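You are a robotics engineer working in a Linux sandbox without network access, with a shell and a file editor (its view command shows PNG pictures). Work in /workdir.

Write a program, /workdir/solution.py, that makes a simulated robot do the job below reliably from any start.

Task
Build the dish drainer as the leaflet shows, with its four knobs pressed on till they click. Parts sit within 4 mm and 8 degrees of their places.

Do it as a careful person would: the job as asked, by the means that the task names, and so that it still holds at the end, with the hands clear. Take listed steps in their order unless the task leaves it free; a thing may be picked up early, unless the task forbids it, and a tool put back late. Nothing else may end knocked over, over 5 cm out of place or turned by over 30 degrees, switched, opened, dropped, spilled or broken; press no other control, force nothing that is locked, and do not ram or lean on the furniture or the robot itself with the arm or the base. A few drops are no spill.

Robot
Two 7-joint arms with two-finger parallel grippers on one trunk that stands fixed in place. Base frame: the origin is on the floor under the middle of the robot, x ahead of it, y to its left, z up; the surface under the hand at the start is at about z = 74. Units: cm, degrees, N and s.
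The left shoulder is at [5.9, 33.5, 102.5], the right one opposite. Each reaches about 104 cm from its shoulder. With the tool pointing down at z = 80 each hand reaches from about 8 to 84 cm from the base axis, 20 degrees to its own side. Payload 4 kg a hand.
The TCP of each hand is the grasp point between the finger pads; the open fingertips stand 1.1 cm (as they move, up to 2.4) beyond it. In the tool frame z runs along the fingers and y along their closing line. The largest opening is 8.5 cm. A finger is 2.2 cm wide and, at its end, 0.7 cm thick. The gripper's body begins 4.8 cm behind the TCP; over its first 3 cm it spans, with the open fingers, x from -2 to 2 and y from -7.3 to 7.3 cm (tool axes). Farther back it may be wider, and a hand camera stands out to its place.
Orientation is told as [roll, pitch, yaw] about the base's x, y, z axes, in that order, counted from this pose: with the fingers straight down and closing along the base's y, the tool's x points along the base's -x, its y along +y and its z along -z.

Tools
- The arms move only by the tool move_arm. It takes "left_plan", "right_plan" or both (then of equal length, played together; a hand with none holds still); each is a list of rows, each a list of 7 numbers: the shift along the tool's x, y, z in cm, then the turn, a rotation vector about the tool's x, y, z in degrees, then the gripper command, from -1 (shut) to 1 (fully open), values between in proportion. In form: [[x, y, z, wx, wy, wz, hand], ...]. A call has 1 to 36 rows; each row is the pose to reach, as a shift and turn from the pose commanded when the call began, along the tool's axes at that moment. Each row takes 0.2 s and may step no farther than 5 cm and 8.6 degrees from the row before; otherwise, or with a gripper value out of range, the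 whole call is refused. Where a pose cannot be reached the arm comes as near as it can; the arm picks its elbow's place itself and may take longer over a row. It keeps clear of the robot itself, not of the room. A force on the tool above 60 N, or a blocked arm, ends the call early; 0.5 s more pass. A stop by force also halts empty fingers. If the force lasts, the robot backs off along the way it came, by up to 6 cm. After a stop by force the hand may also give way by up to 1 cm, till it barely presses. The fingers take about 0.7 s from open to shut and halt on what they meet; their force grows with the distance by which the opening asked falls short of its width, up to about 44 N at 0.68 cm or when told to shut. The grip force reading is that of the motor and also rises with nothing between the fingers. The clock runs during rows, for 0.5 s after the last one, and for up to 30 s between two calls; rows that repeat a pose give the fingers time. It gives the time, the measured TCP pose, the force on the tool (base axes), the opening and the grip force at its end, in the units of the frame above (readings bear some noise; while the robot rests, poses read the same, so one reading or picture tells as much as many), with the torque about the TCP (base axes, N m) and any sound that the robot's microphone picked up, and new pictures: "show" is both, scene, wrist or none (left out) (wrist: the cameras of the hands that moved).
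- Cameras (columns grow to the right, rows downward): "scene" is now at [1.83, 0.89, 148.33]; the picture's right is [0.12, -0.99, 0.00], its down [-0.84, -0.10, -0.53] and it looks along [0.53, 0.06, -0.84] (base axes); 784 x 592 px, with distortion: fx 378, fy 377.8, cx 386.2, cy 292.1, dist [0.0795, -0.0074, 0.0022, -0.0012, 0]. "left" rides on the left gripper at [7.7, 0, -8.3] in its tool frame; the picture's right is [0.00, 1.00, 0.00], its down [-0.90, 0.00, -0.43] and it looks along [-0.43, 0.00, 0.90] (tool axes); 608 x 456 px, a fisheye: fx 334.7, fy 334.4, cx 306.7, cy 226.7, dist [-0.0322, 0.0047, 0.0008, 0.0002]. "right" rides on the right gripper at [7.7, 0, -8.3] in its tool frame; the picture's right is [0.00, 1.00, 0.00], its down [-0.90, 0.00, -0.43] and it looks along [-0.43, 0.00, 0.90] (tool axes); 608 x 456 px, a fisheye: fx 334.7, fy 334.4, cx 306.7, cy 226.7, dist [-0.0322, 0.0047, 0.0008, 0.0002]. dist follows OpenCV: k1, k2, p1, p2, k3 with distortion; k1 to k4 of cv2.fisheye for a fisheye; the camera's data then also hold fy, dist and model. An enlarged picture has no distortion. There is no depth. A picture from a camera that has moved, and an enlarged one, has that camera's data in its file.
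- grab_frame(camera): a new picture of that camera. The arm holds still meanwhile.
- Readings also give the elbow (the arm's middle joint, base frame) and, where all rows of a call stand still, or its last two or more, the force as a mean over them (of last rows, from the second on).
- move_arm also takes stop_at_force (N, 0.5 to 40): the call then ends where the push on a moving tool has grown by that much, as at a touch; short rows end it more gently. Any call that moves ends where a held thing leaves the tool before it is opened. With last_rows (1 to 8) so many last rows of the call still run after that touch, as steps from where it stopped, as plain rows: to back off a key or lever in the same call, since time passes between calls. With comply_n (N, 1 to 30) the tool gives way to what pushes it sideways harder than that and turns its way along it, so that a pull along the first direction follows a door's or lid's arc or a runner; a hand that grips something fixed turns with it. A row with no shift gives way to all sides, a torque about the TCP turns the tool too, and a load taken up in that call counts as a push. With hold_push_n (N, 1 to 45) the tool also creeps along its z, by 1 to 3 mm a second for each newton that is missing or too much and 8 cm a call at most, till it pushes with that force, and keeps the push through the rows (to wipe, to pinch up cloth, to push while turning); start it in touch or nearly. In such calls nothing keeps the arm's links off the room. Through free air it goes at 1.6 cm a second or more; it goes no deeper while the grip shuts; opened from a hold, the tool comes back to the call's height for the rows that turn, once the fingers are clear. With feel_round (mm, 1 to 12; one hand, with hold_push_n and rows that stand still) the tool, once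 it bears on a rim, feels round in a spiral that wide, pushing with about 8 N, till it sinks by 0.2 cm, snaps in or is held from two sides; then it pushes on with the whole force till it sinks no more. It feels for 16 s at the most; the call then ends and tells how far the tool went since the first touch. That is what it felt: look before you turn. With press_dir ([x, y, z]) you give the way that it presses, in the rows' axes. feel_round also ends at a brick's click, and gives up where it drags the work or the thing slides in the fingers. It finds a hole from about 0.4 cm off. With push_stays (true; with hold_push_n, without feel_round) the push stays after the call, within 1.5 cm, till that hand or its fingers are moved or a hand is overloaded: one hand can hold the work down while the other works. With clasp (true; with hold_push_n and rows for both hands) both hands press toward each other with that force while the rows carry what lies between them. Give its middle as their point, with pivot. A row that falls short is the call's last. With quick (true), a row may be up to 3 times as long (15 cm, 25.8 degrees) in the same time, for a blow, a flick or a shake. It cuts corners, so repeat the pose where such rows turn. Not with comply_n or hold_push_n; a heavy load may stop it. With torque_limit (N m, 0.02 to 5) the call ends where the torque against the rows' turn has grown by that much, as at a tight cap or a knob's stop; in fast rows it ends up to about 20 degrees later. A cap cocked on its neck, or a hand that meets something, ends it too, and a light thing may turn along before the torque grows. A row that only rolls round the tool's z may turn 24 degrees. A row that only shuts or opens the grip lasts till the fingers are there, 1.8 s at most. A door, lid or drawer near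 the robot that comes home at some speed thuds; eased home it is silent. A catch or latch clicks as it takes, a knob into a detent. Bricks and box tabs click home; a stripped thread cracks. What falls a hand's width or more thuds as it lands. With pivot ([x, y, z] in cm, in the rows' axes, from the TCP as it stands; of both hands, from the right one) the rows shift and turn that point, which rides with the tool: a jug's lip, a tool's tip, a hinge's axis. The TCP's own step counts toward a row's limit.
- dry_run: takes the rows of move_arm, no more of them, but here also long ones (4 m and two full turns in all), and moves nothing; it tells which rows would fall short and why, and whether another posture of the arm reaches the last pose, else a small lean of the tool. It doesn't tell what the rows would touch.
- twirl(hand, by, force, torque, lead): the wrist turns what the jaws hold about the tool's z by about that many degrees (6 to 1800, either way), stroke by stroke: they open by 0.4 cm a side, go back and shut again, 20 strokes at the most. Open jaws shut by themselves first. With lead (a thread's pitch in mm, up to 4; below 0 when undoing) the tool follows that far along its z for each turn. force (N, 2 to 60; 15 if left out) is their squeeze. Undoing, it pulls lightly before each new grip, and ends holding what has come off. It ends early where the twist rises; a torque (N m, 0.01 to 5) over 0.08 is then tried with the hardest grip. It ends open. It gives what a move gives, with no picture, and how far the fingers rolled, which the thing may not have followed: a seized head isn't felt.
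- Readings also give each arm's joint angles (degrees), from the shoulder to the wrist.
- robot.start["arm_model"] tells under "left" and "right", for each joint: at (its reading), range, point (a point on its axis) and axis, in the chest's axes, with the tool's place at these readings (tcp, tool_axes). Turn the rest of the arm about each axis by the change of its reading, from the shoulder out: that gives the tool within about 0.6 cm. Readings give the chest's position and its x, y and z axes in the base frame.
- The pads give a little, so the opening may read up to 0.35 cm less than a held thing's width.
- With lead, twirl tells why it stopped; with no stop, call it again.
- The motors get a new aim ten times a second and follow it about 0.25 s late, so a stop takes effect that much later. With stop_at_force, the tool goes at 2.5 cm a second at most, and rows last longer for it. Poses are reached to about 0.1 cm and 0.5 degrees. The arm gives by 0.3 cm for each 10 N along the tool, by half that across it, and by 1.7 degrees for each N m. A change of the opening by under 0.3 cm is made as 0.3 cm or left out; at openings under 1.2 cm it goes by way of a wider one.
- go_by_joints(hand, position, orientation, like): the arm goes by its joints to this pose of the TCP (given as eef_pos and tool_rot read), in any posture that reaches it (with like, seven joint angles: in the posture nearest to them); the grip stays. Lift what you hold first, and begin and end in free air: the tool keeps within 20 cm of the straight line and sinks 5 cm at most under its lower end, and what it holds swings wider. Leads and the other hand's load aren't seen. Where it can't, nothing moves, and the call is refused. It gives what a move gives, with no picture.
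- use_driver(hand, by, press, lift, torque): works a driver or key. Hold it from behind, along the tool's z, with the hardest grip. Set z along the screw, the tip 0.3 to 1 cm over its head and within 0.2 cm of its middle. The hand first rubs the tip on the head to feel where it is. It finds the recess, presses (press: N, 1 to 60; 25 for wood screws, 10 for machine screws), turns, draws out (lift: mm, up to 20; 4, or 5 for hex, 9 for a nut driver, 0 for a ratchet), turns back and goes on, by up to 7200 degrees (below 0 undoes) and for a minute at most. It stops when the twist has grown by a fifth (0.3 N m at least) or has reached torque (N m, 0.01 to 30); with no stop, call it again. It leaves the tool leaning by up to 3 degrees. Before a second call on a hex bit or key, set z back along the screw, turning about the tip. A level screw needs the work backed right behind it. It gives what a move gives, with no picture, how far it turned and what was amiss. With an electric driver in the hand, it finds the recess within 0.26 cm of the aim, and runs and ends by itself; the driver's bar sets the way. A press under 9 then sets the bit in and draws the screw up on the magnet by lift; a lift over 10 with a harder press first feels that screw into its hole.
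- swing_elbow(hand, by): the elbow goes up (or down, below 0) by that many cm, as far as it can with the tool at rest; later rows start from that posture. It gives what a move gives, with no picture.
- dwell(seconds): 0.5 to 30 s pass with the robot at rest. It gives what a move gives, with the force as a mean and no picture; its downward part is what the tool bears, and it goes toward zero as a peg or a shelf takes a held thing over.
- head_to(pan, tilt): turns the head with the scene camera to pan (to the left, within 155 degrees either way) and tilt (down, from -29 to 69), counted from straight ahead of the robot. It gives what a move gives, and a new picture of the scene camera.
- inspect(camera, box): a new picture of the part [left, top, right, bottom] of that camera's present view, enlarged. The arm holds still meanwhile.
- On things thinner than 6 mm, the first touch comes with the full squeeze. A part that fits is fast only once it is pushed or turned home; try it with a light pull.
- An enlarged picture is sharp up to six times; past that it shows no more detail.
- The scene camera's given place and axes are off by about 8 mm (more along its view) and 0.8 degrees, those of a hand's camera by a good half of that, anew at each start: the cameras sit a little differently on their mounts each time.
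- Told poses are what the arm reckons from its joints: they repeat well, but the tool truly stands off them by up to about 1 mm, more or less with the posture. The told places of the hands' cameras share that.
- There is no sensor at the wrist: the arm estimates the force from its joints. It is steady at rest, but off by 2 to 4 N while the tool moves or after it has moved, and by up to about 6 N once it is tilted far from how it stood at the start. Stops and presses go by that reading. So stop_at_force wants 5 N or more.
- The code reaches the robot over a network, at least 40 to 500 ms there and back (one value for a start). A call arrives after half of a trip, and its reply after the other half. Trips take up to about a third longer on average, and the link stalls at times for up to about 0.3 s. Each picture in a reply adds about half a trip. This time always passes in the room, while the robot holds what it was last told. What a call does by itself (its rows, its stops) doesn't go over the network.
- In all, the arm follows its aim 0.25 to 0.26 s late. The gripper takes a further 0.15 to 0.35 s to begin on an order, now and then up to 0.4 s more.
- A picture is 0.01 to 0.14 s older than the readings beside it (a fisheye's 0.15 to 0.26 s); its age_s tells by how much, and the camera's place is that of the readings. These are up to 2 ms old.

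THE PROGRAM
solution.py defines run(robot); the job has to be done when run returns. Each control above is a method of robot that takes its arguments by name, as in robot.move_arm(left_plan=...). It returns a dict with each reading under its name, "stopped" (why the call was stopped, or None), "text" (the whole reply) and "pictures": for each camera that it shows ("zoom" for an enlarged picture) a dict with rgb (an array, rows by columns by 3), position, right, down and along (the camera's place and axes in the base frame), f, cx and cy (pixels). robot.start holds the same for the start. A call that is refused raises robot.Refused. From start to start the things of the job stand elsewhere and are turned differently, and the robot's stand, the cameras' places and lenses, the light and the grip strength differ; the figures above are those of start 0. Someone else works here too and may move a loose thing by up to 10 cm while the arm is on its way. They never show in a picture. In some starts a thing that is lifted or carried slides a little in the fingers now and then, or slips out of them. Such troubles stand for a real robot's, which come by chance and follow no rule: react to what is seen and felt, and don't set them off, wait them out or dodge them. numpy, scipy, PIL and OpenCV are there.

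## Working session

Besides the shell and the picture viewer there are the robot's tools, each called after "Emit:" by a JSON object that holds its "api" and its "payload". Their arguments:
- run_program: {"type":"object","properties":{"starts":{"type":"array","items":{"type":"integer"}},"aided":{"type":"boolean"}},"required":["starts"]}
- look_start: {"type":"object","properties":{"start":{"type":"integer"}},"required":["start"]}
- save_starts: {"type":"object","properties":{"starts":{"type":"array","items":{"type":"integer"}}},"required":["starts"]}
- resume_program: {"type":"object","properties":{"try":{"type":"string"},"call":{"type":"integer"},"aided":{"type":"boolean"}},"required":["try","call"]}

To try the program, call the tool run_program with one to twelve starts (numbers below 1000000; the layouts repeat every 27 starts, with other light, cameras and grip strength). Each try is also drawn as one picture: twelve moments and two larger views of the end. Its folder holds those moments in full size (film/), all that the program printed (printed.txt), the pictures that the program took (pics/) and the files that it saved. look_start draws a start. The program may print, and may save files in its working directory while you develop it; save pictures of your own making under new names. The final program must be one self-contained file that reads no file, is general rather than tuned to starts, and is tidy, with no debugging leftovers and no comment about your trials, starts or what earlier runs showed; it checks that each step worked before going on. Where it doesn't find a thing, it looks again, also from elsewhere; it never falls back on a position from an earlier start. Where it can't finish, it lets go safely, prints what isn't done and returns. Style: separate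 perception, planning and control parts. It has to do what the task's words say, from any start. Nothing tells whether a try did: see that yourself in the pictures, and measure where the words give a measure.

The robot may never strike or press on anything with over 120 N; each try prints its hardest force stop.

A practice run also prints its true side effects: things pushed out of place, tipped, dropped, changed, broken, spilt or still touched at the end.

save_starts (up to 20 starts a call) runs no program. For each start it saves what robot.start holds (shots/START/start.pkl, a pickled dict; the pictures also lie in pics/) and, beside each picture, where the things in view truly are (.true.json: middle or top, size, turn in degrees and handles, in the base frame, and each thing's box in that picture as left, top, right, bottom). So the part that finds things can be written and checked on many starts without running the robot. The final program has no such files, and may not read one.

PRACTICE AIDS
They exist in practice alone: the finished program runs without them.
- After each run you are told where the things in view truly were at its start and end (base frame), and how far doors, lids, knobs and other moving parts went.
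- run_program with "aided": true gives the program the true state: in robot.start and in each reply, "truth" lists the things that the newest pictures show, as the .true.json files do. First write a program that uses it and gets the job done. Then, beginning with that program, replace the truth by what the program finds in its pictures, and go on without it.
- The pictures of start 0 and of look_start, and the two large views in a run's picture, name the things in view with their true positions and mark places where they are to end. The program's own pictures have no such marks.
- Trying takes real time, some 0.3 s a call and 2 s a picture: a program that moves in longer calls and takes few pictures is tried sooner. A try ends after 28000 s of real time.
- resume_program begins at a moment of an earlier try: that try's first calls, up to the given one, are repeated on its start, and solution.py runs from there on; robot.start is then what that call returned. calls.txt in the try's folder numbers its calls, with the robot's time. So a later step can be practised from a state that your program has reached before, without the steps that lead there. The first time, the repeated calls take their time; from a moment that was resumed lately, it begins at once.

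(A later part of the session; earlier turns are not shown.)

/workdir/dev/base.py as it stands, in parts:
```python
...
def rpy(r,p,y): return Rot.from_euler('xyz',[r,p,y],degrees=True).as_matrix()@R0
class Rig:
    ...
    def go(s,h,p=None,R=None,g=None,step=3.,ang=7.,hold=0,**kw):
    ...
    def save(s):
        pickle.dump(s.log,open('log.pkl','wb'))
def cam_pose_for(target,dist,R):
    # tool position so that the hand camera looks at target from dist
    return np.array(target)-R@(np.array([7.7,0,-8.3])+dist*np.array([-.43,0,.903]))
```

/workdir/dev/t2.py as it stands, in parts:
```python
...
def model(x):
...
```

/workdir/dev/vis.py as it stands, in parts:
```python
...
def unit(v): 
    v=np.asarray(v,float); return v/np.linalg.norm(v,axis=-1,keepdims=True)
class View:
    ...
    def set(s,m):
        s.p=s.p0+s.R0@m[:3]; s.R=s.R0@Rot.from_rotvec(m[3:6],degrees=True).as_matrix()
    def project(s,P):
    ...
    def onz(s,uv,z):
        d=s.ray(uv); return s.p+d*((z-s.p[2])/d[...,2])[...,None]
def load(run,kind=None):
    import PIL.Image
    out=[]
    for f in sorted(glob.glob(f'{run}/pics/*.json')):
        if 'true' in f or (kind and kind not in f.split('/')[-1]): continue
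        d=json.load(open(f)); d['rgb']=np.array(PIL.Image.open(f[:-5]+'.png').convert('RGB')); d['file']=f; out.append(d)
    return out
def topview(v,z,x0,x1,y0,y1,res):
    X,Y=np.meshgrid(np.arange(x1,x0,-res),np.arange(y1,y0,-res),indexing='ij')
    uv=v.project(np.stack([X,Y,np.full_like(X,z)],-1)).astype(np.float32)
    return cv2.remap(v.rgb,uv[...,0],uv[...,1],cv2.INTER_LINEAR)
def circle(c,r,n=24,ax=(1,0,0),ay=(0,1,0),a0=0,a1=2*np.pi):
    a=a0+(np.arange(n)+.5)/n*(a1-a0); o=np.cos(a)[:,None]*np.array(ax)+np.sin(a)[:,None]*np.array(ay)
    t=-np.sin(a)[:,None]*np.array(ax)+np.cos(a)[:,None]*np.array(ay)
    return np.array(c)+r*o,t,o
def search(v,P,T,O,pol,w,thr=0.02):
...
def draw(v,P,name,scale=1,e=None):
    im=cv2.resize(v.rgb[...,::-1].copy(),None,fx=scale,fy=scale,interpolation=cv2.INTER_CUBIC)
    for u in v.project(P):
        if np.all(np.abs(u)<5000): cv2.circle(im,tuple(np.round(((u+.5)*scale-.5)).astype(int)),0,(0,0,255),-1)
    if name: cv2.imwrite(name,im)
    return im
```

View /workdir/dev/o.png

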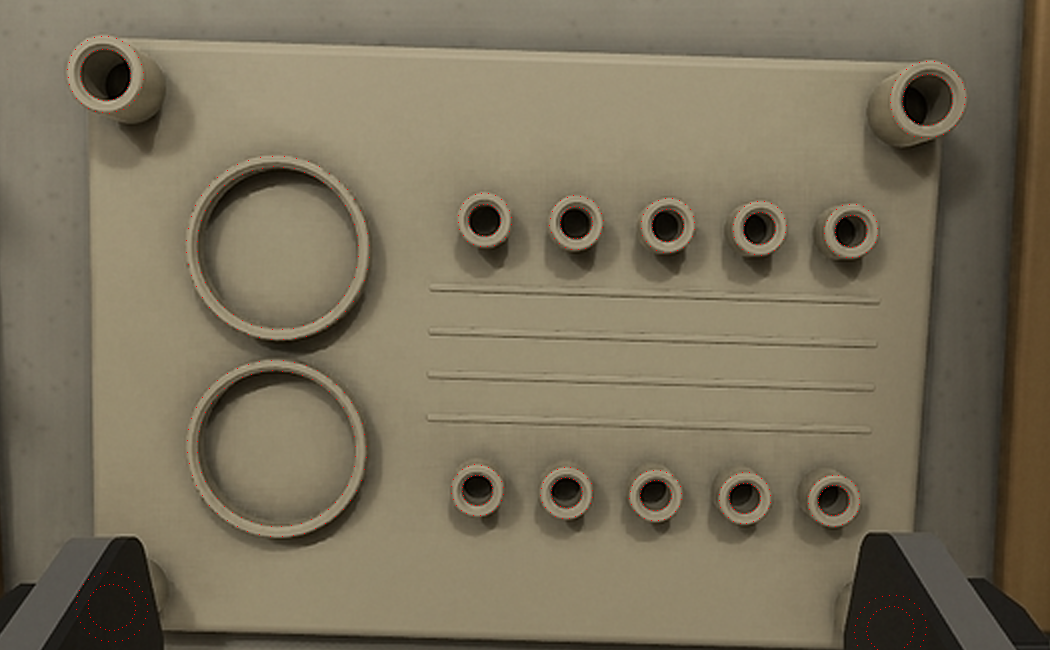

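```bash
cd /workdir
cat dev/base.py > solution.py; cat >> solution.py <<'E'
def run(robot):
    g=Rig(robot)
    def view(h,T,r,p,y,d,half):
        R=rpy(r,p,y)
        g.go(h,cam_pose_for(T,d,R),R,hold=2)
        g.zoom(h,[307-half,227-half,307+half,227+half])
    for a in [(0,0,0,34),(0,-15,60,34),(0,0,90,34),(-25,0,90,32),(25,0,90,32)]:
        view('left',[46,41.4,79],*a,150)
    view('left',[62.3,45.8,79],0,-20,0,32,70)
    view('left',[70.9,34.7,77],0,0,0,32,70)
    g.go('left',[45,45,105],rpy(0,0,0))
    B=np.array([55,9.8,76.])
    for a in [(0,0,0,34),(0,15,0,34),(0,0,90,36),(0,0,170,36),(-15,0,90,36)]:
        view('right',B,*a,180)
    g.go('right',[45,-10,105],rpy(0,0,0))
    for a in [(0,0,0,36),(0,-15,0,36),(0,0,90,36),(25,0,90,36)]:
        view('right',[55,-22,77],*a,190)
        if a[0]==25: g.zoom('right',[257,247,357,347])
    view('right',[57.6,-36.9,75.1],25,0,90,26,40)
    view('right',[57.6,-36.9,75.1],0,0,20,26,40)
    view('right',[44.4,-13.5,81],0,-20,0,28,70)
    view('right',[41,-26,77],0,15,0,26,50)
    g.save()
E
```

```text
(no output)
```

Emit:
{"api": "run_program", "payload": {"starts": [0], "aided": true}}

```text
start 0: the program ran to its end; ended at 65 s after 43 calls; force stops 0; side effects: none; picture: runs/006_start0/film.png
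truly, at the start (base frame, cm): drip board middle [55.0, 9.8, 75.9], turned -92.0 degrees; plate hoop middle [46.1, 50.4, 79.3], turned -91.0 degrees; plate hoop middle [46.1, 45.9, 79.3], turned -91.0 degrees; plate hoop middle [46.0, 41.4, 79.3], turned -91.0 degrees; plate hoop middle [46.0, 36.9, 79.3], turned -91.0 degrees; plate hoop middle [45.9, 32.4, 79.3], turned -91.0 degrees; cutlery cup middle [62.3, 45.8, 79.4], turned 126.0 degrees; cutlery cup middle [70.9, 34.7, 76.8], turned -82.0 degrees; corner post middle [44.4, -13.5, 80.2], turned -90.0 degrees; corner post middle [51.4, -13.5, 80.2], turned -90.0 degrees; corner post middle [58.4, -13.5, 80.2], turned -90.0 degrees; corner post middle [65.4, -13.5, 80.2], turned -90.0 degrees; side rail middle [54.9, -26.0, 76.5], turned 0.0 degrees; side rail middle [54.9, -31.8, 76.5], turned 0.0 degrees; post knob middle [57.6, -36.9, 75.1], turned -11.0 degrees; post knob middle [37.5, -20.7, 75.1], turned 79.0 degrees
truly, at the end (base frame, cm): drip board middle [55.0, 9.8, 75.9], turned -92.0 degrees; plate hoop middle [46.1, 50.4, 79.3], turned -91.0 degrees; plate hoop middle [46.1, 45.9, 79.3], turned -91.0 degrees; plate hoop middle [46.0, 41.4, 79.3], turned -91.0 degrees; plate hoop middle [46.0, 36.9, 79.3], turned -91.0 degrees; plate hoop middle [45.9, 32.4, 79.3], turned -91.0 degrees; cutlery cup middle [62.3, 45.8, 79.4], turned 126.0 degrees; cutlery cup middle [70.9, 34.7, 76.8], turned -82.0 degrees; corner post middle [44.4, -13.5, 80.2], turned -90.0 degrees; corner post middle [51.4, -13.5, 80.2], turned -90.0 degrees; corner post middle [58.4, -13.5, 80.2], turned -90.0 degrees; corner post middle [65.4, -13.5, 80.2], turned -90.0 degrees; side rail middle [54.9, -26.0, 76.5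], turned 0.0 degrees; side rail middle [54.9, -31.8, 76.5], turned 0.0 degrees; post knob middle [57.6, -36.9, 75.1], turned -11.0 degrees; post knob middle [37.5, -20.7, 75.1], turned 79.0 degrees
0, 87.8, 117.6] None
zoom 0.8s
right 5 rows 0.8s t 31.8 aim [54.11  9.8  99.43] got [52.88, 9.77, 99.26] [0.1, 11.8, -0.1] F [-0.3, 0.5, 0.4] w 8.53 0.0 q [37.2, 67.2, -41.6, 5.5, 31.5, 117.2, 135.4] None
zoom 1.0s
right 15 rows 1.4s t 35.7 aim [ 55.     2.02 100.21] got [54.15, 4.64, 99.77] [2.2, 3.9, 58.6] F [0.6, 0.8, 0.8] w 8.53 0.2 q [22.1, 70.1, -103.4, 37.3, 85.2, 117.4, 175.2] None
zoom 0.8s
right 18 rows 0.5s t 37.1 aim [ 62.66   8.45 100.21] got [54.13, 4.64, 99.72] [2.2, 3.8, 59.1] F [0.9, 0.6, 1.4] w 8.53 0.1 q [22.0, 70.1, -103.2, 37.5, 85.1, 117.3, 175.6] None
zoom 1.1s
right 8 rows 0.8s t 39.4 aim [48.73  2.02 99.38] got [49.82, 2.59, 99.41] [-10.8, -0.3, 81.6] F [1.1, 0.3, -0.1] w 8.53 0.1 q [14.1, 73.0, -112.7, 72.1, 91.5, 117.4, 175.0] None
zoom 0.8s
right 12 rows 1.3s t 43.0 aim [ 45 -10 105] got [45.03, -10.03, 105.01] [-0.1, -0.1, 0.5] F [1.8, 0.9, -0.1] w 8.53 0.0 q [-10.4, 47.6, -90.7, 79.4, 48.3, 97.7, 108.3] None
right 7 rows 1.2s t 45.3 aim [ 47.22 -22.   101.21] got [47.23, -21.96, 101.18] [0.0, 0.0, -0.4] F [0.4, 0.4, 1.1] w 8.53 0.1 q [-29.7, 51.1, -95.0, 89.7, 51.0, 94.0, 116.5] None
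zoom 0.8s
right 5 rows 0.8s t 47.6 aim [ 41.22 -22.    98.37] got [41.19, -21.99, 98.45] [-0.1, -15.2, 0.3] F [1.4, 0.3, 0.5] w 8.53 0.0 q [-40.1, 43.6, -103.7, 116.3, 58.0, 77.1, 99.6] None
zoom 0.8s
right 15 rows 1.3s t 51.1 aim [ 55.   -29.78 101.21] got [51.09, -27.57, 100.25] [-2.2, -4.1, 64.6] F [0.3, 0.9, -0.2] w 8.53 0.0 q [-29.5, 74.4, -122.7, 90.2, 74.5, 117.3, 175.4] None
zoom 1.1s
right 8 rows 0.5s t 52.7 aim [ 65.23 -29.78  98.94] got [51.08, -27.53, 100.27] [-2.3, -4.0, 64.6] F [0.2, 0.6, -0.4] w 8.53 0.1 q [-29.4, 74.3, -122.5, 90.2, 74.5, 117.3, 175.3] None
zoom 0.8s
zoom 0.8s
right 10 rows 0.5s t 54.8 aim [ 64.01 -40.38  88.86] got [51.07, -27.53, 100.27] [-2.3, -4.0, 64.6] F [0.1, 0.6, -0.3] w 8.53 0.1 q [-29.4, 74.3, -122.5, 90.2, 74.5, 117.3, 175.3] None
zoom 0.7s
right 9 rows 1.0s t 57.9 aim [ 54.33 -38.09  90.28] got [54.3, -38.18, 90.25] [0.1, 0.1, 20.3] F [0.1, 1.6, -0.2] w 8.53 0.1 q [-43.2, 74.7, -102.0, 89.3, 74.3, 101.8, 150.9] None
zoom 1.0s
right 13 rows 1.3s t 61.7 aim [ 34.51 -13.5   95.48] got [34.62, -13.36, 95.38] [-0.2, -20.0, -0.3] F [0.5, -0.6, 0.1] w 8.53 0.1 q [-14.9, 45.5, -102.9, 124.5, 65.1, 82.0, 67.1] None
zoom 0.8s
right 8 rows 0.9s t 64.7 aim [ 41.57 -26.    92.56] got [41.57, -26.04, 92.56] [0.2, 14.8, 0.3] F [-0.1, 0.9, 1.0] w 8.53 0.1 q [-32.7, 68.3, -99.5, 97.6, 53.1, 101.2, 110.3] None
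zoom 1.1s
```

```bash
cd /workdir; head -14 runs/006_start0/printed.txt | grep -v zoom | cut -c1-220; cd dev; python3 -c "
from vis import *
L=load('../runs/006_start0','zoom'); print(len(L),[l['rgb'].shape for l in L])
f=lambda i: cv2.resize(L[i]['rgb'][...,::-1],(608,608))
cv2.imwrite('o.png',np.vstack([np.hstack([f(0),f(2)]),np.hstack([f(3),f(5)])]))
cv2.imwrite('o2.png',np.vstack([np.hstack([f(12),f(18)]),np.hstack([f(19),f(20)])]))
"
```

```text
left 11 rows 1.1s t 3.0 aim [ 39.08  41.4  101.4 ] got [39.13, 41.38, 101.38] [0.0, -0.1, -0.1] F [-0.7, -0.3, 0.1] w 8.53 0.1 q [-68.0, 17.3, -67.7, 104.0, 17.0, 70.1, 175.4] None
left 11 rows 1.3s t 6.5 aim [39.76 30.59 98.85] got [39.75, 30.59, 98.91] [0.1, -15.1, 60.1] F [-0.6, -0.3, 1.2] w 8.53 0.1 q [-24.1, 9.1, -46.7, 113.2, 25.0, 60.9, 85.4] None
left 7 rows 0.9s t 9.2 aim [ 46.    34.48 101.4 ] got [46.02, 34.48, 101.33] [0.1, 0.1, 90.0] F [-0.8, -0.1, 0.3] w 8.53 0.1 q [-31.4, 18.8, -39.1, 94.7, 12.3, 71.0, 79.8] None
left 6 rows 0.9s t 11.8 aim [37.3  35.34 97.67] got [37.3, 35.34, 97.68] [-25.0, -0.1, 89.8] F [-0.8, -0.9, 0.6] w 8.53 0.1 q [-40.3, -10.7, -26.6, 134.6, -19.7, 31.8, 118.0] None
left 10 rows 1.2s t 15.2 aim [54.7  35.34 97.67] got [54.7, 35.41, 97.65] [25.1, 0.2, 90.0] F [0.7, 1.3, 1.1] w 8.53 0.1 q [-13.9, 50.5, -30.5, 51.7, 18.8, 107.3, 79.9] None
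left 17 rows 1.6s t 19.8 aim [49.56 45.8  96.28] got [49.52, 45.74, 96.29] [0.1, -20.3, 0.1] F [0.2, 0.2, 0.3] w 8.53 0.1 q [-71.1, 29.0, -70.2, 110.7, 37.3, 42.7, 163.9] None
left 9 rows 1.1s t 23.0 aim [64.84 34.7  97.6 ] got [64.88, 34.7, 97.55] [0.0, 0.1, 0.0] F [-1.1, -0.1, 1.3] w 8.53 0.0 q [-22.2, 50.9, -53.4, 56.9, 38.5, 87.7, 159.9] None
21 [(608, 608, 3), (608, 608, 3), (608, 608, 3), (608, 608, 3), (608, 608, 3), (608, 608, 3), (608, 608, 3), (608, 608, 3), (608, 608, 3), (608, 608, 3), (608, 608, 3), (608, 608, 3), (608, 608, 3), (608, 608, 3), (608, 608, 3), (608, 608, 3), (608, 608, 3), (608, 608, 3), (608, 608, 3), (608, 608, 3), (608, 608, 3)]
```

View /workdir/dev/o.png

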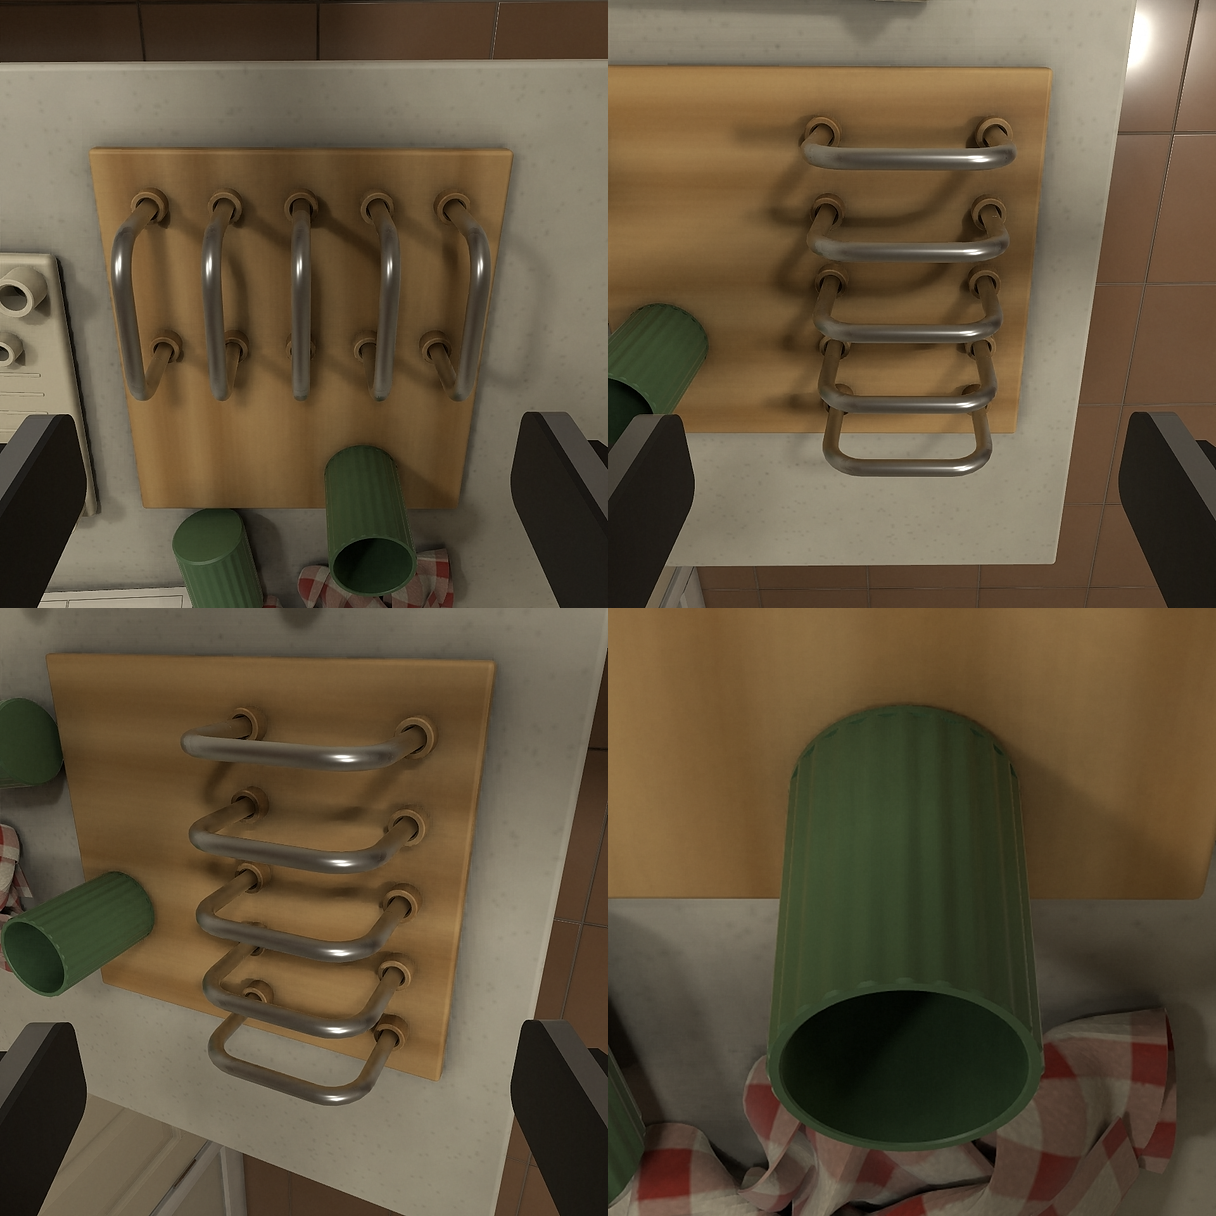

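View /workdir/dev/o2.png

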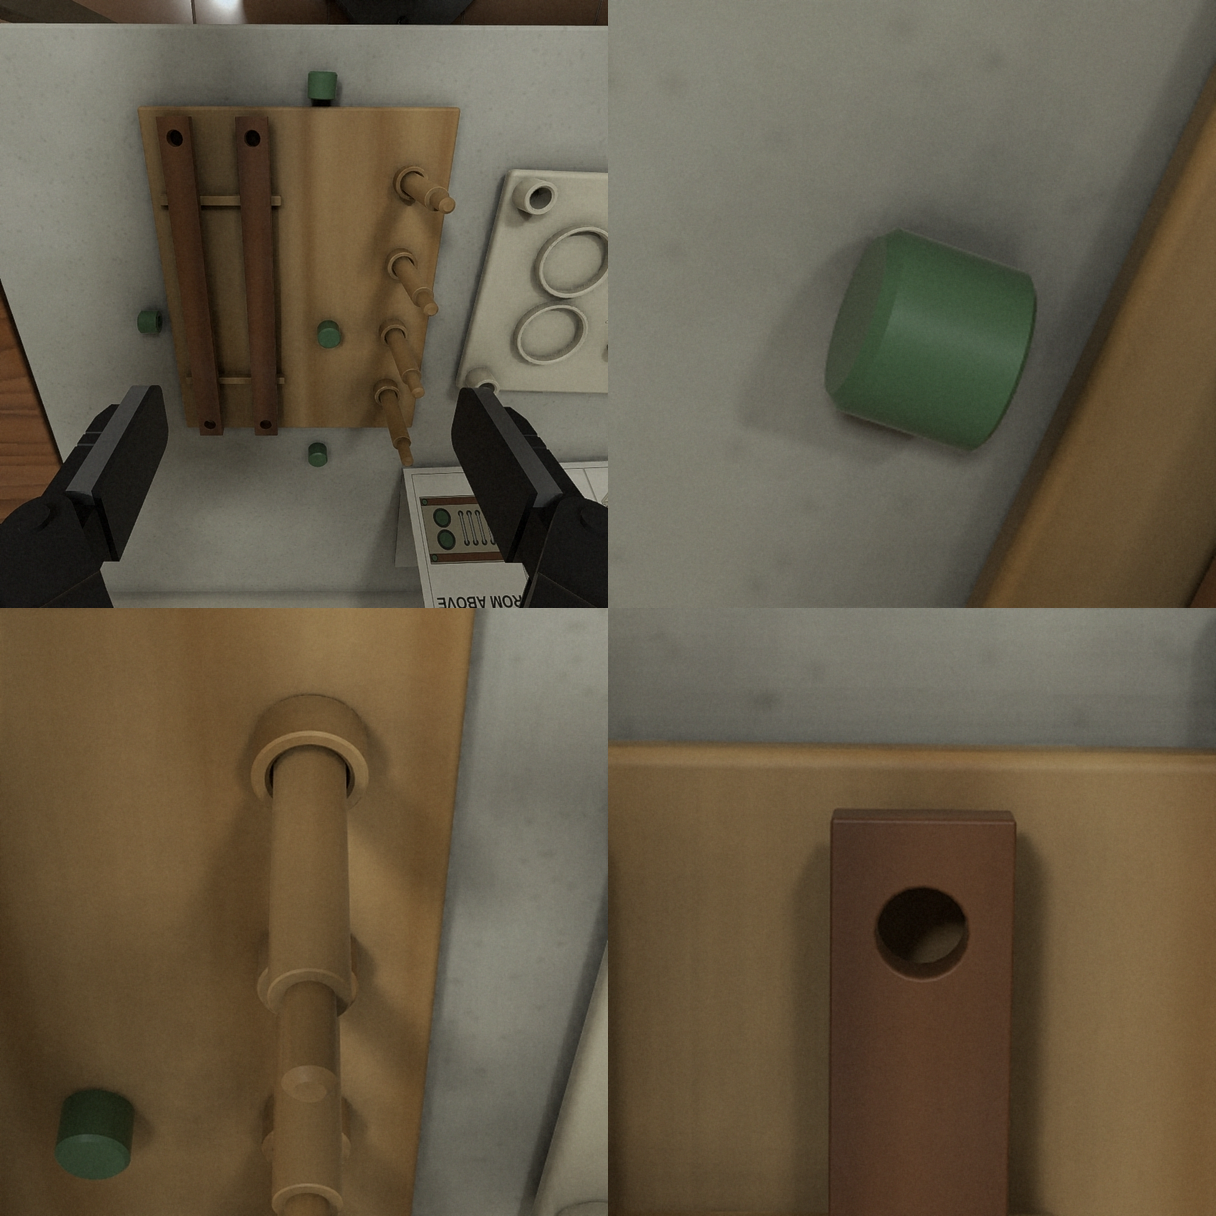

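```bash
cd /workdir/dev; cat >> vis.py <<'E'
def tube(v,C,A,r):
    d=C-v.p; d=d-(d*A).sum(1,keepdims=True)*A; L=np.linalg.norm(d,axis=1,keepdims=True); u=d/L; k=np.minimum(r/L,.99); w=np.cross(A,u)*np.sqrt(1-k*k)
    N=np.vstack([-k*u+w,-k*u-w]); return np.vstack([C,C])+r*N,np.vstack([A,A]),N
def line(a,b,n,o):
    a,b=np.array(a,float),np.array(b,float); t=(np.arange(n)[:,None]+.5)/n
    return a+t*(b-a),np.tile(unit(b-a),(n,1)),np.tile(np.array(o,float),(n,1))
def csearch(v,P,T,O,w,thr=0.02):
    if not hasattr(v,'lab'):
        L=np.log(cv2.GaussianBlur(v.rgb.astype(np.float32),(0,0),.8)+15); m=L.mean(2,keepdims=True); v.lab=m+2.5*(L-m)
    uv=v.project(P); t=unit(v.project(P+.01*T)-uv); n=np.stack([t[:,1],-t[:,0]],1)
    s=np.arange(-w-1,w+1.01,.5); q=(uv[:,None]+s[None,:,None]*n[:,None])
    I=np.mean([cv2.remap(v.lab,(q[...,0]+k*t[:,None,0]).astype('f'),(q[...,1]+k*t[:,None,1]).astype('f'),cv2.INTER_LINEAR,borderMode=cv2.BORDER_REPLICATE) for k in (-2,-1,0,1,2)],0)
    G=np.linalg.norm(I[:,2:]-I[:,:-2],axis=2)/1.7; s=s[1:-1]
    j=np.argmax(G[:,1:-1],1)+1; i=np.arange(len(P)); a,b,c=G[i,j-1],G[i,j],G[i,j+1]
    ok=(b>thr)&(b>=a)&(b>=c)&(uv[:,0]>2)&(uv[:,1]>2)&(uv[:,0]<v.rgb.shape[1]-3)&(uv[:,1]<v.rgb.shape[0]-3)
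    d=s[j]+.5*np.clip(.5*(a-c)/np.minimum(a-2*b+c,-1e-9),-1,1)
    return uv+d[:,None]*n,n,ok
def cat(Q): return [np.vstack([q[k] for q in Q]) for k in range(3)]
def fit(V,model,d,widths,fixed=()):
    names=[k for k in d if k not in fixed]; x=np.array([d[k] for k in names],float); x0=x.copy()
    D=lambda x:{**d,**dict(zip(names,x))}
    for w in widths:
        E=[csearch(v,*model(D(x),v),w) for v in V]
        def res(x): return np.concatenate([((v.project(model(D(x),v)[0])-e)*n).sum(1)[ok] for v,(e,n,ok) in zip(V,E)]+[.3*(x-x0)])
        s=least_squares(res,x,loss='cauchy',f_scale=max(.4,w/5),max_nfev=15); x=s.x
    print(len(s.fun),round(np.median(np.abs(s.fun)),2),{k:round(float(a),3) for k,a in zip(names,x)})
    return D(x)
def rz(a): return Rot.from_euler('z',a,degrees=True).as_matrix()
def place(Q,R,p): return Q[0]@R.T+p,Q[1]@R.T,Q[2]@R.T
E
cat > t3.py <<'E'
from vis import *
L=load('../runs/006_start0','zoom')
ml=np.array([ 0.115,0.069,-0.231,0.096,0.042,0.441])
def board(d):
    C=[]
    for a in (-1,1):
        for b in (-1,1): C+=[((a*14.1,b*9.4,77.835),.856,1,32),((a*14.1,b*9.4,77.835),1.29,-1,32)]
        for i in range(5): C+=[((1.02-i*3.27,a*4.9,77),.567,1,24),((1.02-i*3.27,a*4.9,77),.952,-1,24)]
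        C+=[((8.47,a*3.68,76.61),2.918,1,48),((8.47,a*3.68,76.61),3.3,-1,48)]
    return *place(cat([circle(c,r,n) for c,r,p,n in C]),rz(d[2]),[d[0],d[1],d[3]]),np.concatenate([[p]*n for c,r,p,n in C])
V=[View(p) for p in L[7:12]]; x=np.r_[54.9,9.8,-92,0,np.zeros(6)]
for w in (8,6,4,2,2):
    P,T,O,pol=board(x); E=[]
    for v in V: v.set(x[-6:]); E.append(search(v,P,T,O,pol,w,.03))
    def res(x):
        P=board(x)[0]; r=[]
        for v,(e,n,ok) in zip(V,E): v.set(x[-6:]); r.append(((v.project(P)-e)*n).sum(1)[ok])
        return np.concatenate(r+[x[-6:]])
    s=least_squares(res,x,loss='cauchy',f_scale=max(.4,w/5)); x=s.x
print(np.median(np.abs(s.fun)),np.round(x,3)); mr=x[-6:]
def hoops(d,v):
    a=np.linspace(0,np.pi/2,6); h=d['h']; b=d['b']; s=d['s']
    C=np.vstack([np.c_[np.full(8,s),np.zeros(8),np.linspace(77.5,h-b,8)],np.c_[s-b+b*np.cos(a),0*a,h-b+b*np.sin(a)],np.c_[np.linspace(s-b,0,6),np.zeros(6),np.full(6,h)]])
    A=np.vstack([np.tile([0,0,1.],(8,1)),np.c_[-np.sin(a),0*a,np.cos(a)],np.tile([-1.,0,0],(6,1))])
    C=np.vstack([C,C*[-1,1,1]]); A=np.vstack([A,A*[-1,1,1]]); R=rz(d['yaw']); Q=[]; p=np.array([d['x'],d['y'],0])
    for i in range(5):
        Q.append(tube(v,(C+[0,(i-2)*d['p'],0])@R.T+p,A@R.T,d['r']))
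        for k in (-1,1): Q+=[place(circle((k*s,(i-2)*d['p'],d['cz']),d[q],16),R,p) for q in ('cr','cR')]
    for k in (-1,1): Q.append(place(line((d['x0'],k*d['w'],75.2),(d['x1'],k*d['w'],75.2),20,(0,1,0)),R,p))
    for k in ('x0','x1'): Q.append(place(line((d[k],-d['w'],75.2),(d[k],d['w'],75.2),20,(0,1,0)),R,p))
    return cat(Q)
V=[View(p,ml) for p in L[:5]]
d=fit(V,hoops,dict(x=45.9,y=41.4,yaw=-1,h=82.8,b=2,s=4.9,p=4.5,r=.5,cz=76.5,cr=.7,cR=1.05,x0=-8,x1=20,w=12),(14,6,4,2,2))
a=draw(V[3],hoops(d,V[3])[0],None,1)
def rt(d,v):
    R=rz(d['yaw']); p=np.array([d['x'],d['y'],0]); Q=[]
    for i in range(4):
        c=np.array([d['px']+7*i,d['py'],0]); Z=np.tile([0,0,1.],(10,1))
        Q+=[place(circle(c+[0,0,d['cz']],d[q],16),R,p) for q in ('cr','cR')]
        Q.append(place(circle(c+[0,0,d['sz']],d['r'],16),R,p))
        Q.append(tube(v,c@R.T+p+Z*np.linspace(77.5,82.5,10)[:,None],Z,d['r']))
        Q.append(tube(v,c@R.T+p+Z*np.linspace(83.3,84.7,10)[:,None],Z,d['pr']))
        Q.append(place(circle(c+[0,0,d['tz']],d['pr'],16),R,p))
    for y in (d['y1'],d['y2']):
        for k in (-1,1):
            Q+=[place(circle((k*d['hs'],y,d['rz']),d['hr'],24),R,p),place(line((-15,y+k*d['rw'],d['rz']),(15,y+k*d['rw'],d['rz']),20,(0,1,0)),R,p)]
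    return cat(Q)
V=[View(p,mr) for p in L[12:17]+L[19:]]
d=fit(V,rt,dict(x=54.9,y=-22,yaw=0,px=-10.5,py=8.5,cz=76.8,cr=1.,cR=1.35,sz=82.8,r=.8,pr=.5,tz=84.95,y1=-4,y2=-9.8,hs=14.1,rz=77,hr=.6,rw=1.2),(8,6,4,3,2,2),['y'])
cv2.imwrite('o.png',np.hstack([a,draw(V[-2],rt(d,V[-2])[0],None,1)]))
v=V[0]
for uv in [(139,108),(460,108),(190,428),(415,428)]: print(v.onz(np.array(uv,float),75.2).round(2))
for uv in [(161,197),(282,197),(187,378),(285,378)]: print(v.onz(np.array(uv,float),76).round(2))
for uv in [(329,330),(317,455)]: print(v.onz(np.array(uv,float),76.1 if uv[1]<400 else 74.9).round(2))
E
python3 t3.py
```

```text
0.19481394493419205 [ 54.848   9.911 -92.194  -0.282  -0.264  -0.246  -0.772   0.214   0.342
  -0.154]
3379 0.43 {'x': 45.927, 'y': 41.37, 'yaw': -0.662, 'h': 82.756, 'b': 2.299, 's': 4.92, 'p': 4.614, 'r': 0.503, 'cz': 76.299, 'cr': 0.686, 'cR': 0.686, 'x0': -8.334, 'x1': 20.159, 'w': 12.866}
2209 0.66 {'x': 54.859, 'yaw': -0.259, 'px': -10.627, 'py': 8.695, 'cz': 76.682, 'cr': 1.055, 'cR': 1.056, 'sz': 83.221, 'r': 0.713, 'pr': 0.595, 'tz': 85.024, 'y1': -3.996, 'y2': -9.964, 'hs': 14.157, 'rz': 76.697, 'hr': 0.574, 'rw': 1.235}
[ 38.63 -34.81  75.2 ]
[38.62 -9.79 75.2 ]
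[ 70.94 -34.72  75.2 ]
[70.98 -9.44 75.2 ]
[ 45.3  -33.85  76.  ]
[ 45.3  -23.78  76.  ]
[ 63.56 -33.94  76.  ]
[ 63.57 -23.88  76.  ]
[ 57.89 -19.53  76.1 ]
[ 75.36 -20.39  74.9 ]
```

View /workdir/dev/o.png

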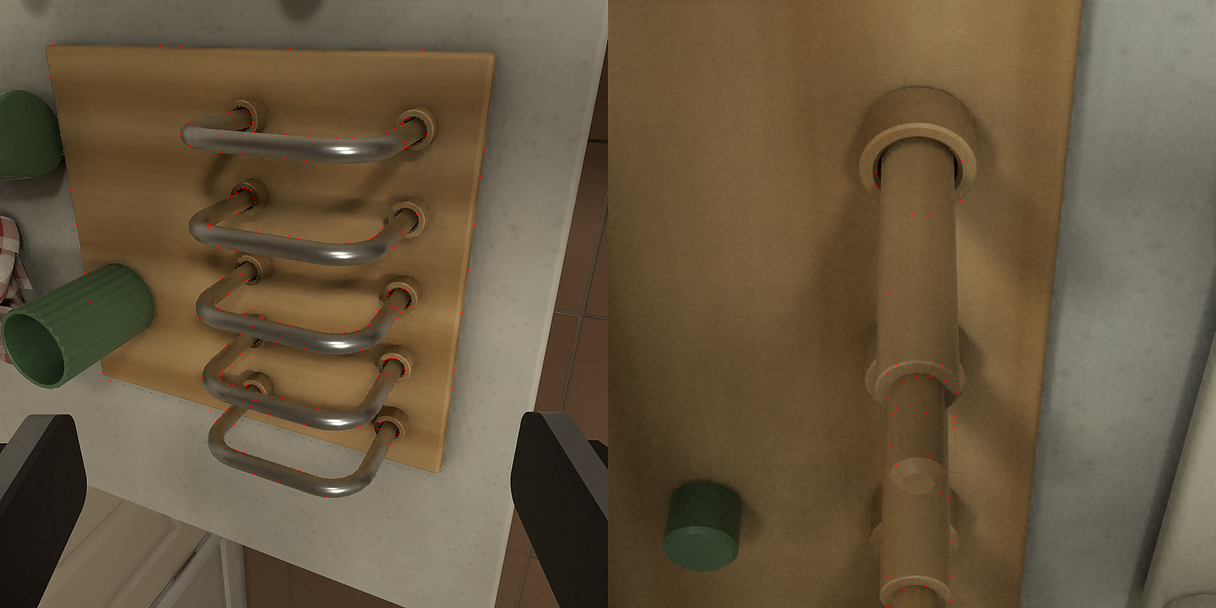

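```bash
cd /workdir/dev; cat > t4.py <<'E'
from vis import *
L=load('../runs/006_start0','zoom')
ml=np.array([ 0.115,0.069,-0.231,0.096,0.042,0.441])
def hoop(d,v):
    a=np.linspace(0,np.pi/2,6); h=d['h']; b=d['b']; s=d['s']
    C=np.vstack([np.c_[np.full(8,s),np.zeros(8),np.linspace(2,h-b,8)],np.c_[s-b+b*np.cos(a),0*a,h-b+b*np.sin(a)],np.c_[np.linspace(s-b,0,6),np.zeros(6),np.full(6,h)]])
    A=np.vstack([np.tile([0,0,1.],(8,1)),np.c_[-np.sin(a),0*a,np.cos(a)],np.tile([-1.,0,0],(6,1))])
    C=np.vstack([C,C*[-1,1,1]]); A=np.vstack([A,A*[-1,1,1]]); R=Rot.from_euler('xyz',[d['lean'],0,d['yaw']],degrees=True).as_matrix(); p=np.array([d['x'],d['y'],75.2])
    return tube(v,C@R.T+p,A@R.T,d['r'])
V=[View(p,ml) for p in L[:5]]
for i in range(5):
    fit(V,hoop,dict(x=45.9,y=32.4+4.5*i,yaw=-1,lean=0,h=7.6,b=2.3,s=4.9,r=.5),(10,6,4,2,2))
def col(d,v):
    R=rz(d['yaw']); p=np.array([d['x'],d['y'],0])
    return cat([place(circle((k*d['s'],(i-2)*d['p'],d['cz']),d['cr'],24),R,p) for i in range(5) for k in (-1,1)])
fit(V,col,dict(x=45.9,y=41.4,yaw=-.7,s=4.9,p=4.5,cz=76.4,cr=.68),(3,2,2))
fit(V,col,dict(x=45.9,y=41.4,yaw=-.7,s=4.9,p=4.5,cz=76.4,cr=1.05),(2,2,2))
E
python3 t4.py
cat > kin.py <<'E'
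import numpy as np,pickle
from scipy.spatial.transform import Rotation as Rot
class Kin:
    def __init__(s,start,h):
        m=start['arm_model'][h]; s.q0=np.array(m['at']); s.lim=np.array(m['range']); C=np.array(start['chest axes']).T; c=np.array(start['chest position'])
        s.P=np.array(m['point'])@C.T+c; s.A=np.array(m['axis'])@C.T; s.A/=np.linalg.norm(s.A,axis=1,keepdims=True)
        s.t=C@m['tcp']+c; s.R=C@np.array(m['tool_axes']).T
    def fk(s,q):
        R=np.eye(3); t=np.zeros(3); P=[];A=[]
        Rs=Rot.from_rotvec(s.A*np.radians(np.array(q)-s.q0)[:,None]).as_matrix()
        for i in range(7):
            P.append(R@s.P[i]+t); A.append(R@s.A[i]); t=t+R@(s.P[i]-Rs[i]@s.P[i]); R=R@Rs[i]
        return R@s.t+t,R@s.R,np.array(P),np.array(A)
if __name__=='__main__':
    st=pickle.load(open('../shots/0/start.pkl','rb'))
    for h in ('left','right'):
        k=Kin(st,h); p,R,P,A=k.fk(np.zeros(7)); print(p.round(2),R.round(3)); print(np.c_[P,A].round(2))
    L=pickle.load(open('../runs/006_start0/log.pkl','rb'))
    for r in L[::6]:
        if 'time' in r:
            print([ (Kin(st,h).fk(r[h+'_joint angles'])[0]-r[h+'_eef_pos']).round(2) for h in ('left','right')])
E
python3 kin.py
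```

```text
375 0.42 {'x': 45.813, 'y': 32.143, 'yaw': -0.806, 'lean': -0.034, 'h': 7.529, 'b': 2.223, 's': 4.88, 'r': 0.499}
391 0.41 {'x': 45.876, 'y': 36.751, 'yaw': -0.782, 'lean': -0.073, 'h': 7.566, 'b': 2.282, 's': 4.906, 'r': 0.506}
397 0.47 {'x': 45.904, 'y': 41.267, 'yaw': -0.624, 'lean': -1.018, 'h': 7.577, 'b': 2.313, 's': 4.914, 'r': 0.497}
383 0.37 {'x': 45.958, 'y': 45.863, 'yaw': -0.731, 'lean': -1.144, 'h': 7.514, 'b': 2.237, 's': 4.915, 'r': 0.504}
394 0.31 {'x': 46.034, 'y': 50.543, 'yaw': -0.617, 'lean': -0.612, 'h': 7.513, 'b': 2.251, 's': 4.923, 'r': 0.495}
954 0.39 {'x': 45.92, 'y': 41.353, 'yaw': -0.655, 's': 4.918, 'p': 4.617, 'cz': 76.312, 'cr': 0.681}
859 0.86 {'x': 45.915, 'y': 41.437, 'yaw': -0.63, 's': 4.913, 'p': 4.497, 'cz': 76.298, 'cr': 0.994}
[  5.99  32.89 206.95] [[-1.     0.001  0.   ]
 [-0.001 -1.     0.   ]
 [ 0.     0.     1.   ]]
[[  5.99  33.01  89.64   0.     0.    -1.  ]
 [  5.98  33.55 102.48  -0.     1.     0.  ]
 [  5.99  34.19 123.52  -0.     0.     1.  ]
 [  5.99  33.55 144.56  -0.     1.    -0.  ]
 [  5.98  32.91 165.4   -0.     0.     1.  ]
 [  5.99  32.9  176.    -0.     1.    -0.  ]
 [  5.99  32.88 192.74   0.     0.     1.  ]]
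[  6.02 -32.84 206.94] [[-1.     0.001  0.   ]
 [-0.001 -1.     0.   ]
 [ 0.     0.     1.   ]]
[[  6.01 -32.99  89.64   0.     0.     1.  ]
 [  6.02 -33.53 102.48  -0.     1.     0.  ]
 [  6.02 -34.16 123.52  -0.    -0.    -1.  ]
 [  6.02 -33.52 144.56  -0.     1.    -0.  ]
 [  6.02 -32.88 165.4   -0.    -0.    -1.  ]
 [  6.03 -32.86 175.99  -0.     1.    -0.  ]
 [  6.02 -32.85 192.73  -0.    -0.    -1.  ]]
[array([-0.08, -0.  , -0.03]), array([-0.01, -0.02, -0.01])]
[array([0.03, 0.01, 0.04]), array([-0.01, -0.02, -0.01])]
[array([-0.04, -0.02, -0.05]), array([-0.01, -0.02, -0.02])]
[array([-0.01,  0.09, -0.02]), array([0.01, 0.03, 0.06])]
```

```bash
cd /workdir/dev; cat > t5.py <<'E'
from vis import *
L=load('../runs/006_start0','zoom')
ml=np.array([ 0.115,0.069,-0.231,0.096,0.042,0.441])
v=View(L[0],ml); print({k:x for k,x in L[0].items() if k!='rgb'})
for u in [(150,207),(225,207),(300,208),(376,208),(452,209)]: print(v.onz(np.array(u,float),76.3).round(2))
im=topview(v,76.3,37,53,28,55,.025)
v=View(L[2],ml)
cv2.imwrite('o.png',np.vstack([im[350:],topview(v,76.3,37,53,28,55,.025)[350:]])[...,::-1])
import pickle
G=pickle.load(open('../runs/006_start0/log.pkl','rb'))
print([ (t['name'],t['centre'],t['tilt']) for t in G[-1].get('truth',[]) ] if not isinstance(G[-1].get('truth'),dict) else G[-1]['truth'])
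print(G[1].get('truth'))
E
python3 t5.py | cut -c1-1800
```

```text
{'position': [31.33, 41.42, 109.73], 'right': [-0.0002, 1.0, -0.0008], 'down': [0.9023, 0.0005, 0.4311], 'along': [0.4311, -0.0007, -0.9023], 'f': 574.7, 'cx': 303.1, 'cy': 303.1, 'age_s': 0.198, 'file': '../runs/006_start0/pics/002_zoom.json'}
[40.85 32.39 76.3 ]
[40.88 36.89 76.3 ]
[40.97 41.39 76.3 ]
[41.01 45.96 76.3 ]
[41.1  50.55 76.3 ]
[('drip board', [55.0, 9.8, 75.9], 0), ('plate hoop', [46.1, 50.4, 79.3], 0), ('plate hoop', [46.1, 45.9, 79.3], 0), ('plate hoop', [46.0, 41.4, 79.3], 0), ('plate hoop', [46.0, 36.9, 79.3], 0), ('plate hoop', [45.9, 32.4, 79.3], 0), ('cutlery cup', [62.3, 45.8, 79.4], 0), ('cutlery cup', [70.9, 34.7, 76.8], 90), ('corner post', [44.4, -13.5, 80.2], 0), ('corner post', [51.4, -13.5, 80.2], 0), ('corner post', [58.4, -13.5, 80.2], 0), ('corner post', [65.4, -13.5, 80.2], 0), ('side rail', [54.9, -26.0, 76.5], 0), ('side rail', [54.9, -31.8, 76.5], 0), ('post knob', [57.6, -36.9, 75.1], 86), ('post knob', [37.5, -20.7, 75.1], 86)]
[{'name': 'drip board', 'centre': [55.0, 9.8, 75.9], 'size': [31.0, 22.0, 3.8], 'yaw': -92.0, 'tilt': 0, 'foot_top_z': [74.0, 77.8]}, {'name': 'plate hoop', 'centre': [46.1, 50.4, 79.3], 'size': [1.0, 10.8, 8.1], 'yaw': -91.0, 'tilt': 0, 'foot_top_z': [75.2, 83.3]}, {'name': 'plate hoop', 'centre': [46.1, 45.9, 79.3], 'size': [1.0, 10.8, 8.1], 'yaw': -91.0, 'tilt': 0, 'foot_top_z': [75.2, 83.3]}, {'name': 'plate hoop', 'centre': [46.0, 41.4, 79.3], 'size': [1.0, 10.8, 8.1], 'yaw': -91.0, 'tilt': 0, 'foot_top_z': [75.2, 83.3]}, {'name': 'plate hoop', 'centre': [46.0, 36.9, 79.3], 'size': [1.0, 10.8, 8.1], 'yaw': -91.0, 'tilt': 0, 'foot_top_z': [75.2, 83.3]}, {'name': 'plate hoop', 'centre': [45.9, 32.4, 79.3], 'size': [1.0, 10.8, 8.1], 'yaw':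 -91.0, 'tilt': 0, 'foot_top_z': [75.2, 83.3]}, {'name': 'cutlery cup', 'centre': [62.3, 45.8, 79.4], 'size': [5.6, 5.6, 8.5], 'yaw': 126.0, 'tilt': 0, 'foot_top_z': [75.2, 83.7]}, {'name': 'cutlery cup', 'centre': [70.9, 34.7, 76.8], 'size': [5.6, 5.6, 8.5], 'yaw': -82.0, 'tilt': 90, 'foot_top_z': [73.2, 80.4]}, {'name': 'corner post', 'centre': [44.4, -13.5, 80.2], 'size': [1.6, 1.6, 10.0], 'yaw': -90.0, 'tilt': 0, 'foot_top_z': [75.2, 85.2]}, {'name': 'corner post', 'centre': [51.4, -13.5, 80.2], 'size': [1.6, 1.6, 10.0], 'yaw': -90.0, 'tilt': 0, 'foot_top_z': [75.2, 85.2]}, {'name': 'corner post', 'centre': [58.4, -13.5, 80.2], 'size': [1.6, 1.6, 10.0], 'yaw': -90.0, 'tilt': 0, 'foot_top_z': [75.2, 85.2]}, {'name': 'corner post', 'centre': [65.4, -13.5, 80.2], 'size': [1.6, 1.6, 10.0], 'yaw': -90.0, 'tilt': 0, 'foot_top_z': [75.2, 85.2]}, {'name': 'side rail', 'centre': [54.9, -26.0, 76.5], 'size': [30.6, 2.4, 1.0], 'yaw': 0.0, 'tilt': 0, 'foot_top_z': [76.0, 77.0]}, {'name': 'side rail', 'centre': [54.9, -31.8, 76.5], 'size': [3
```

View /workdir/dev/o.png

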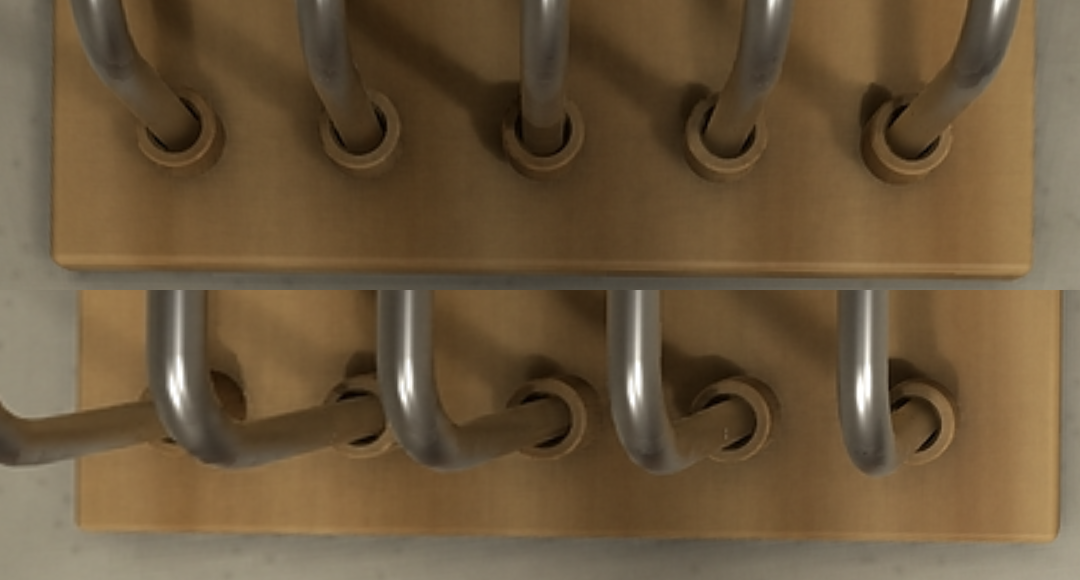

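```bash
cd /workdir/dev; cat > t6.py <<'E'
from vis import *
L=load('../runs/006_start0','zoom')
ml=np.array([ 0.115,0.069,-0.231,0.096,0.042,0.441])
def col(d,v):
    R=rz(d['yaw']); p=np.array([d['x'],d['y'],0])
    return cat([place(circle((k*d['s'],(i-2)*d['p'],d['cz']),d['cr'],24),R,p) for i in range(5) for k in (-1,1)])
def tray(d,v):
    R=rz(d['yaw']); p=np.array([d['x'],d['y'],0]); Q=[]
    for k in (-1,1): Q.append(place(line((-d['l']+1,k*d['w'],75.2),(d['l']-1,k*d['w'],75.2),30,(0,1,0)),R,p))
    for k in (-1,1): Q.append(place(line((k*d['l'],1-d['w'],75.2),(k*d['l'],d['w']-1,75.2),30,(0,1,0)),R,p))
    return cat(Q)
for p in L[:5]:
    v=View(p,ml)
    fit([v],col,dict(x=45.9,y=41.4,yaw=-.7,s=4.9,p=4.58,cz=76.3,cr=.68),(4,3,2,2),['cz'])
    fit([v],tray,dict(x=51.5,y=41.4,yaw=-.7,l=14.1,w=12.5),(12,6,3,2,2))
def bo(d,v):
    R=rz(d['yaw']); p=np.array([d['x'],d['y'],0]); Q=[]
    for k in (-1,1): Q.append(place(line((-d['l']+3,k*d['w'],d['z']),(d['l']-3,k*d['w'],d['z']),30,(0,1,0)),R,p))
    for k in (-1,1): Q.append(place(line((k*d['l'],3-d['w'],d['z']),(k*d['l'],d['w']-3,d['z']),30,(0,1,0)),R,p))
    return cat(Q)
for p in load('../runs/005_start0','zoom'):
    fit([View(p,ml)],bo,dict(x=54.86,y=9.8,yaw=-92.1,l=15.5,w=11,z=75.2),(6,3,2,2),['z'])
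E
python3 t6.py
```

```text
208 0.19 {'x': 45.953, 'y': 41.375, 'yaw': -0.606, 's': 4.917, 'p': 4.616, 'cr': 0.684}
116 0.14 {'x': 51.858, 'y': 41.321, 'yaw': -0.622, 'l': 14.274, 'w': 12.688}
196 0.2 {'x': 45.92, 'y': 41.349, 'yaw': -0.628, 's': 4.918, 'p': 4.612, 'cr': 0.684}
90 0.1 {'x': 51.836, 'y': 40.981, 'yaw': -0.619, 'l': 14.196, 'w': 12.71}
192 0.32 {'x': 45.924, 'y': 41.341, 'yaw': -0.647, 's': 4.915, 'p': 4.616, 'cr': 0.674}
90 0.07 {'x': 52.06, 'y': 41.112, 'yaw': -0.649, 'l': 14.234, 'w': 12.699}
208 0.18 {'x': 45.928, 'y': 41.394, 'yaw': -0.696, 's': 4.924, 'p': 4.624, 'cr': 0.692}
114 0.11 {'x': 51.835, 'y': 41.149, 'yaw': -0.659, 'l': 14.248, 'w': 12.686}
198 0.13 {'x': 45.879, 'y': 41.324, 'yaw': -0.601, 's': 4.935, 'p': 4.612, 'cr': 0.694}
74 0.1 {'x': 51.73, 'y': 41.087, 'yaw': -0.587, 'l': 13.84, 'w': 12.674}
125 0.05 {'x': 54.868, 'y': 9.805, 'yaw': -92.094, 'l': 15.872, 'w': 11.271}
121 0.08 {'x': 54.875, 'y': 9.793, 'yaw': -92.107, 'l': 15.862, 'w': 11.253}
125 0.06 {'x': 54.893, 'y': 9.723, 'yaw': -92.07, 'l': 15.867, 'w': 11.258}
125 0.04 {'x': 54.883, 'y': 9.67, 'yaw': -92.069, 'l': 15.843, 'w': 11.256}
124 0.07 {'x': 54.881, 'y': 9.706, 'yaw': -92.036, 'l': 15.843, 'w': 11.248}
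117 0.05 {'x': 54.884, 'y': 9.691, 'yaw': -92.092, 'l': 15.87, 'w': 11.26}
120 0.07 {'x': 54.862, 'y': 9.827, 'yaw': -92.066, 'l': 15.852, 'w': 11.253}
```

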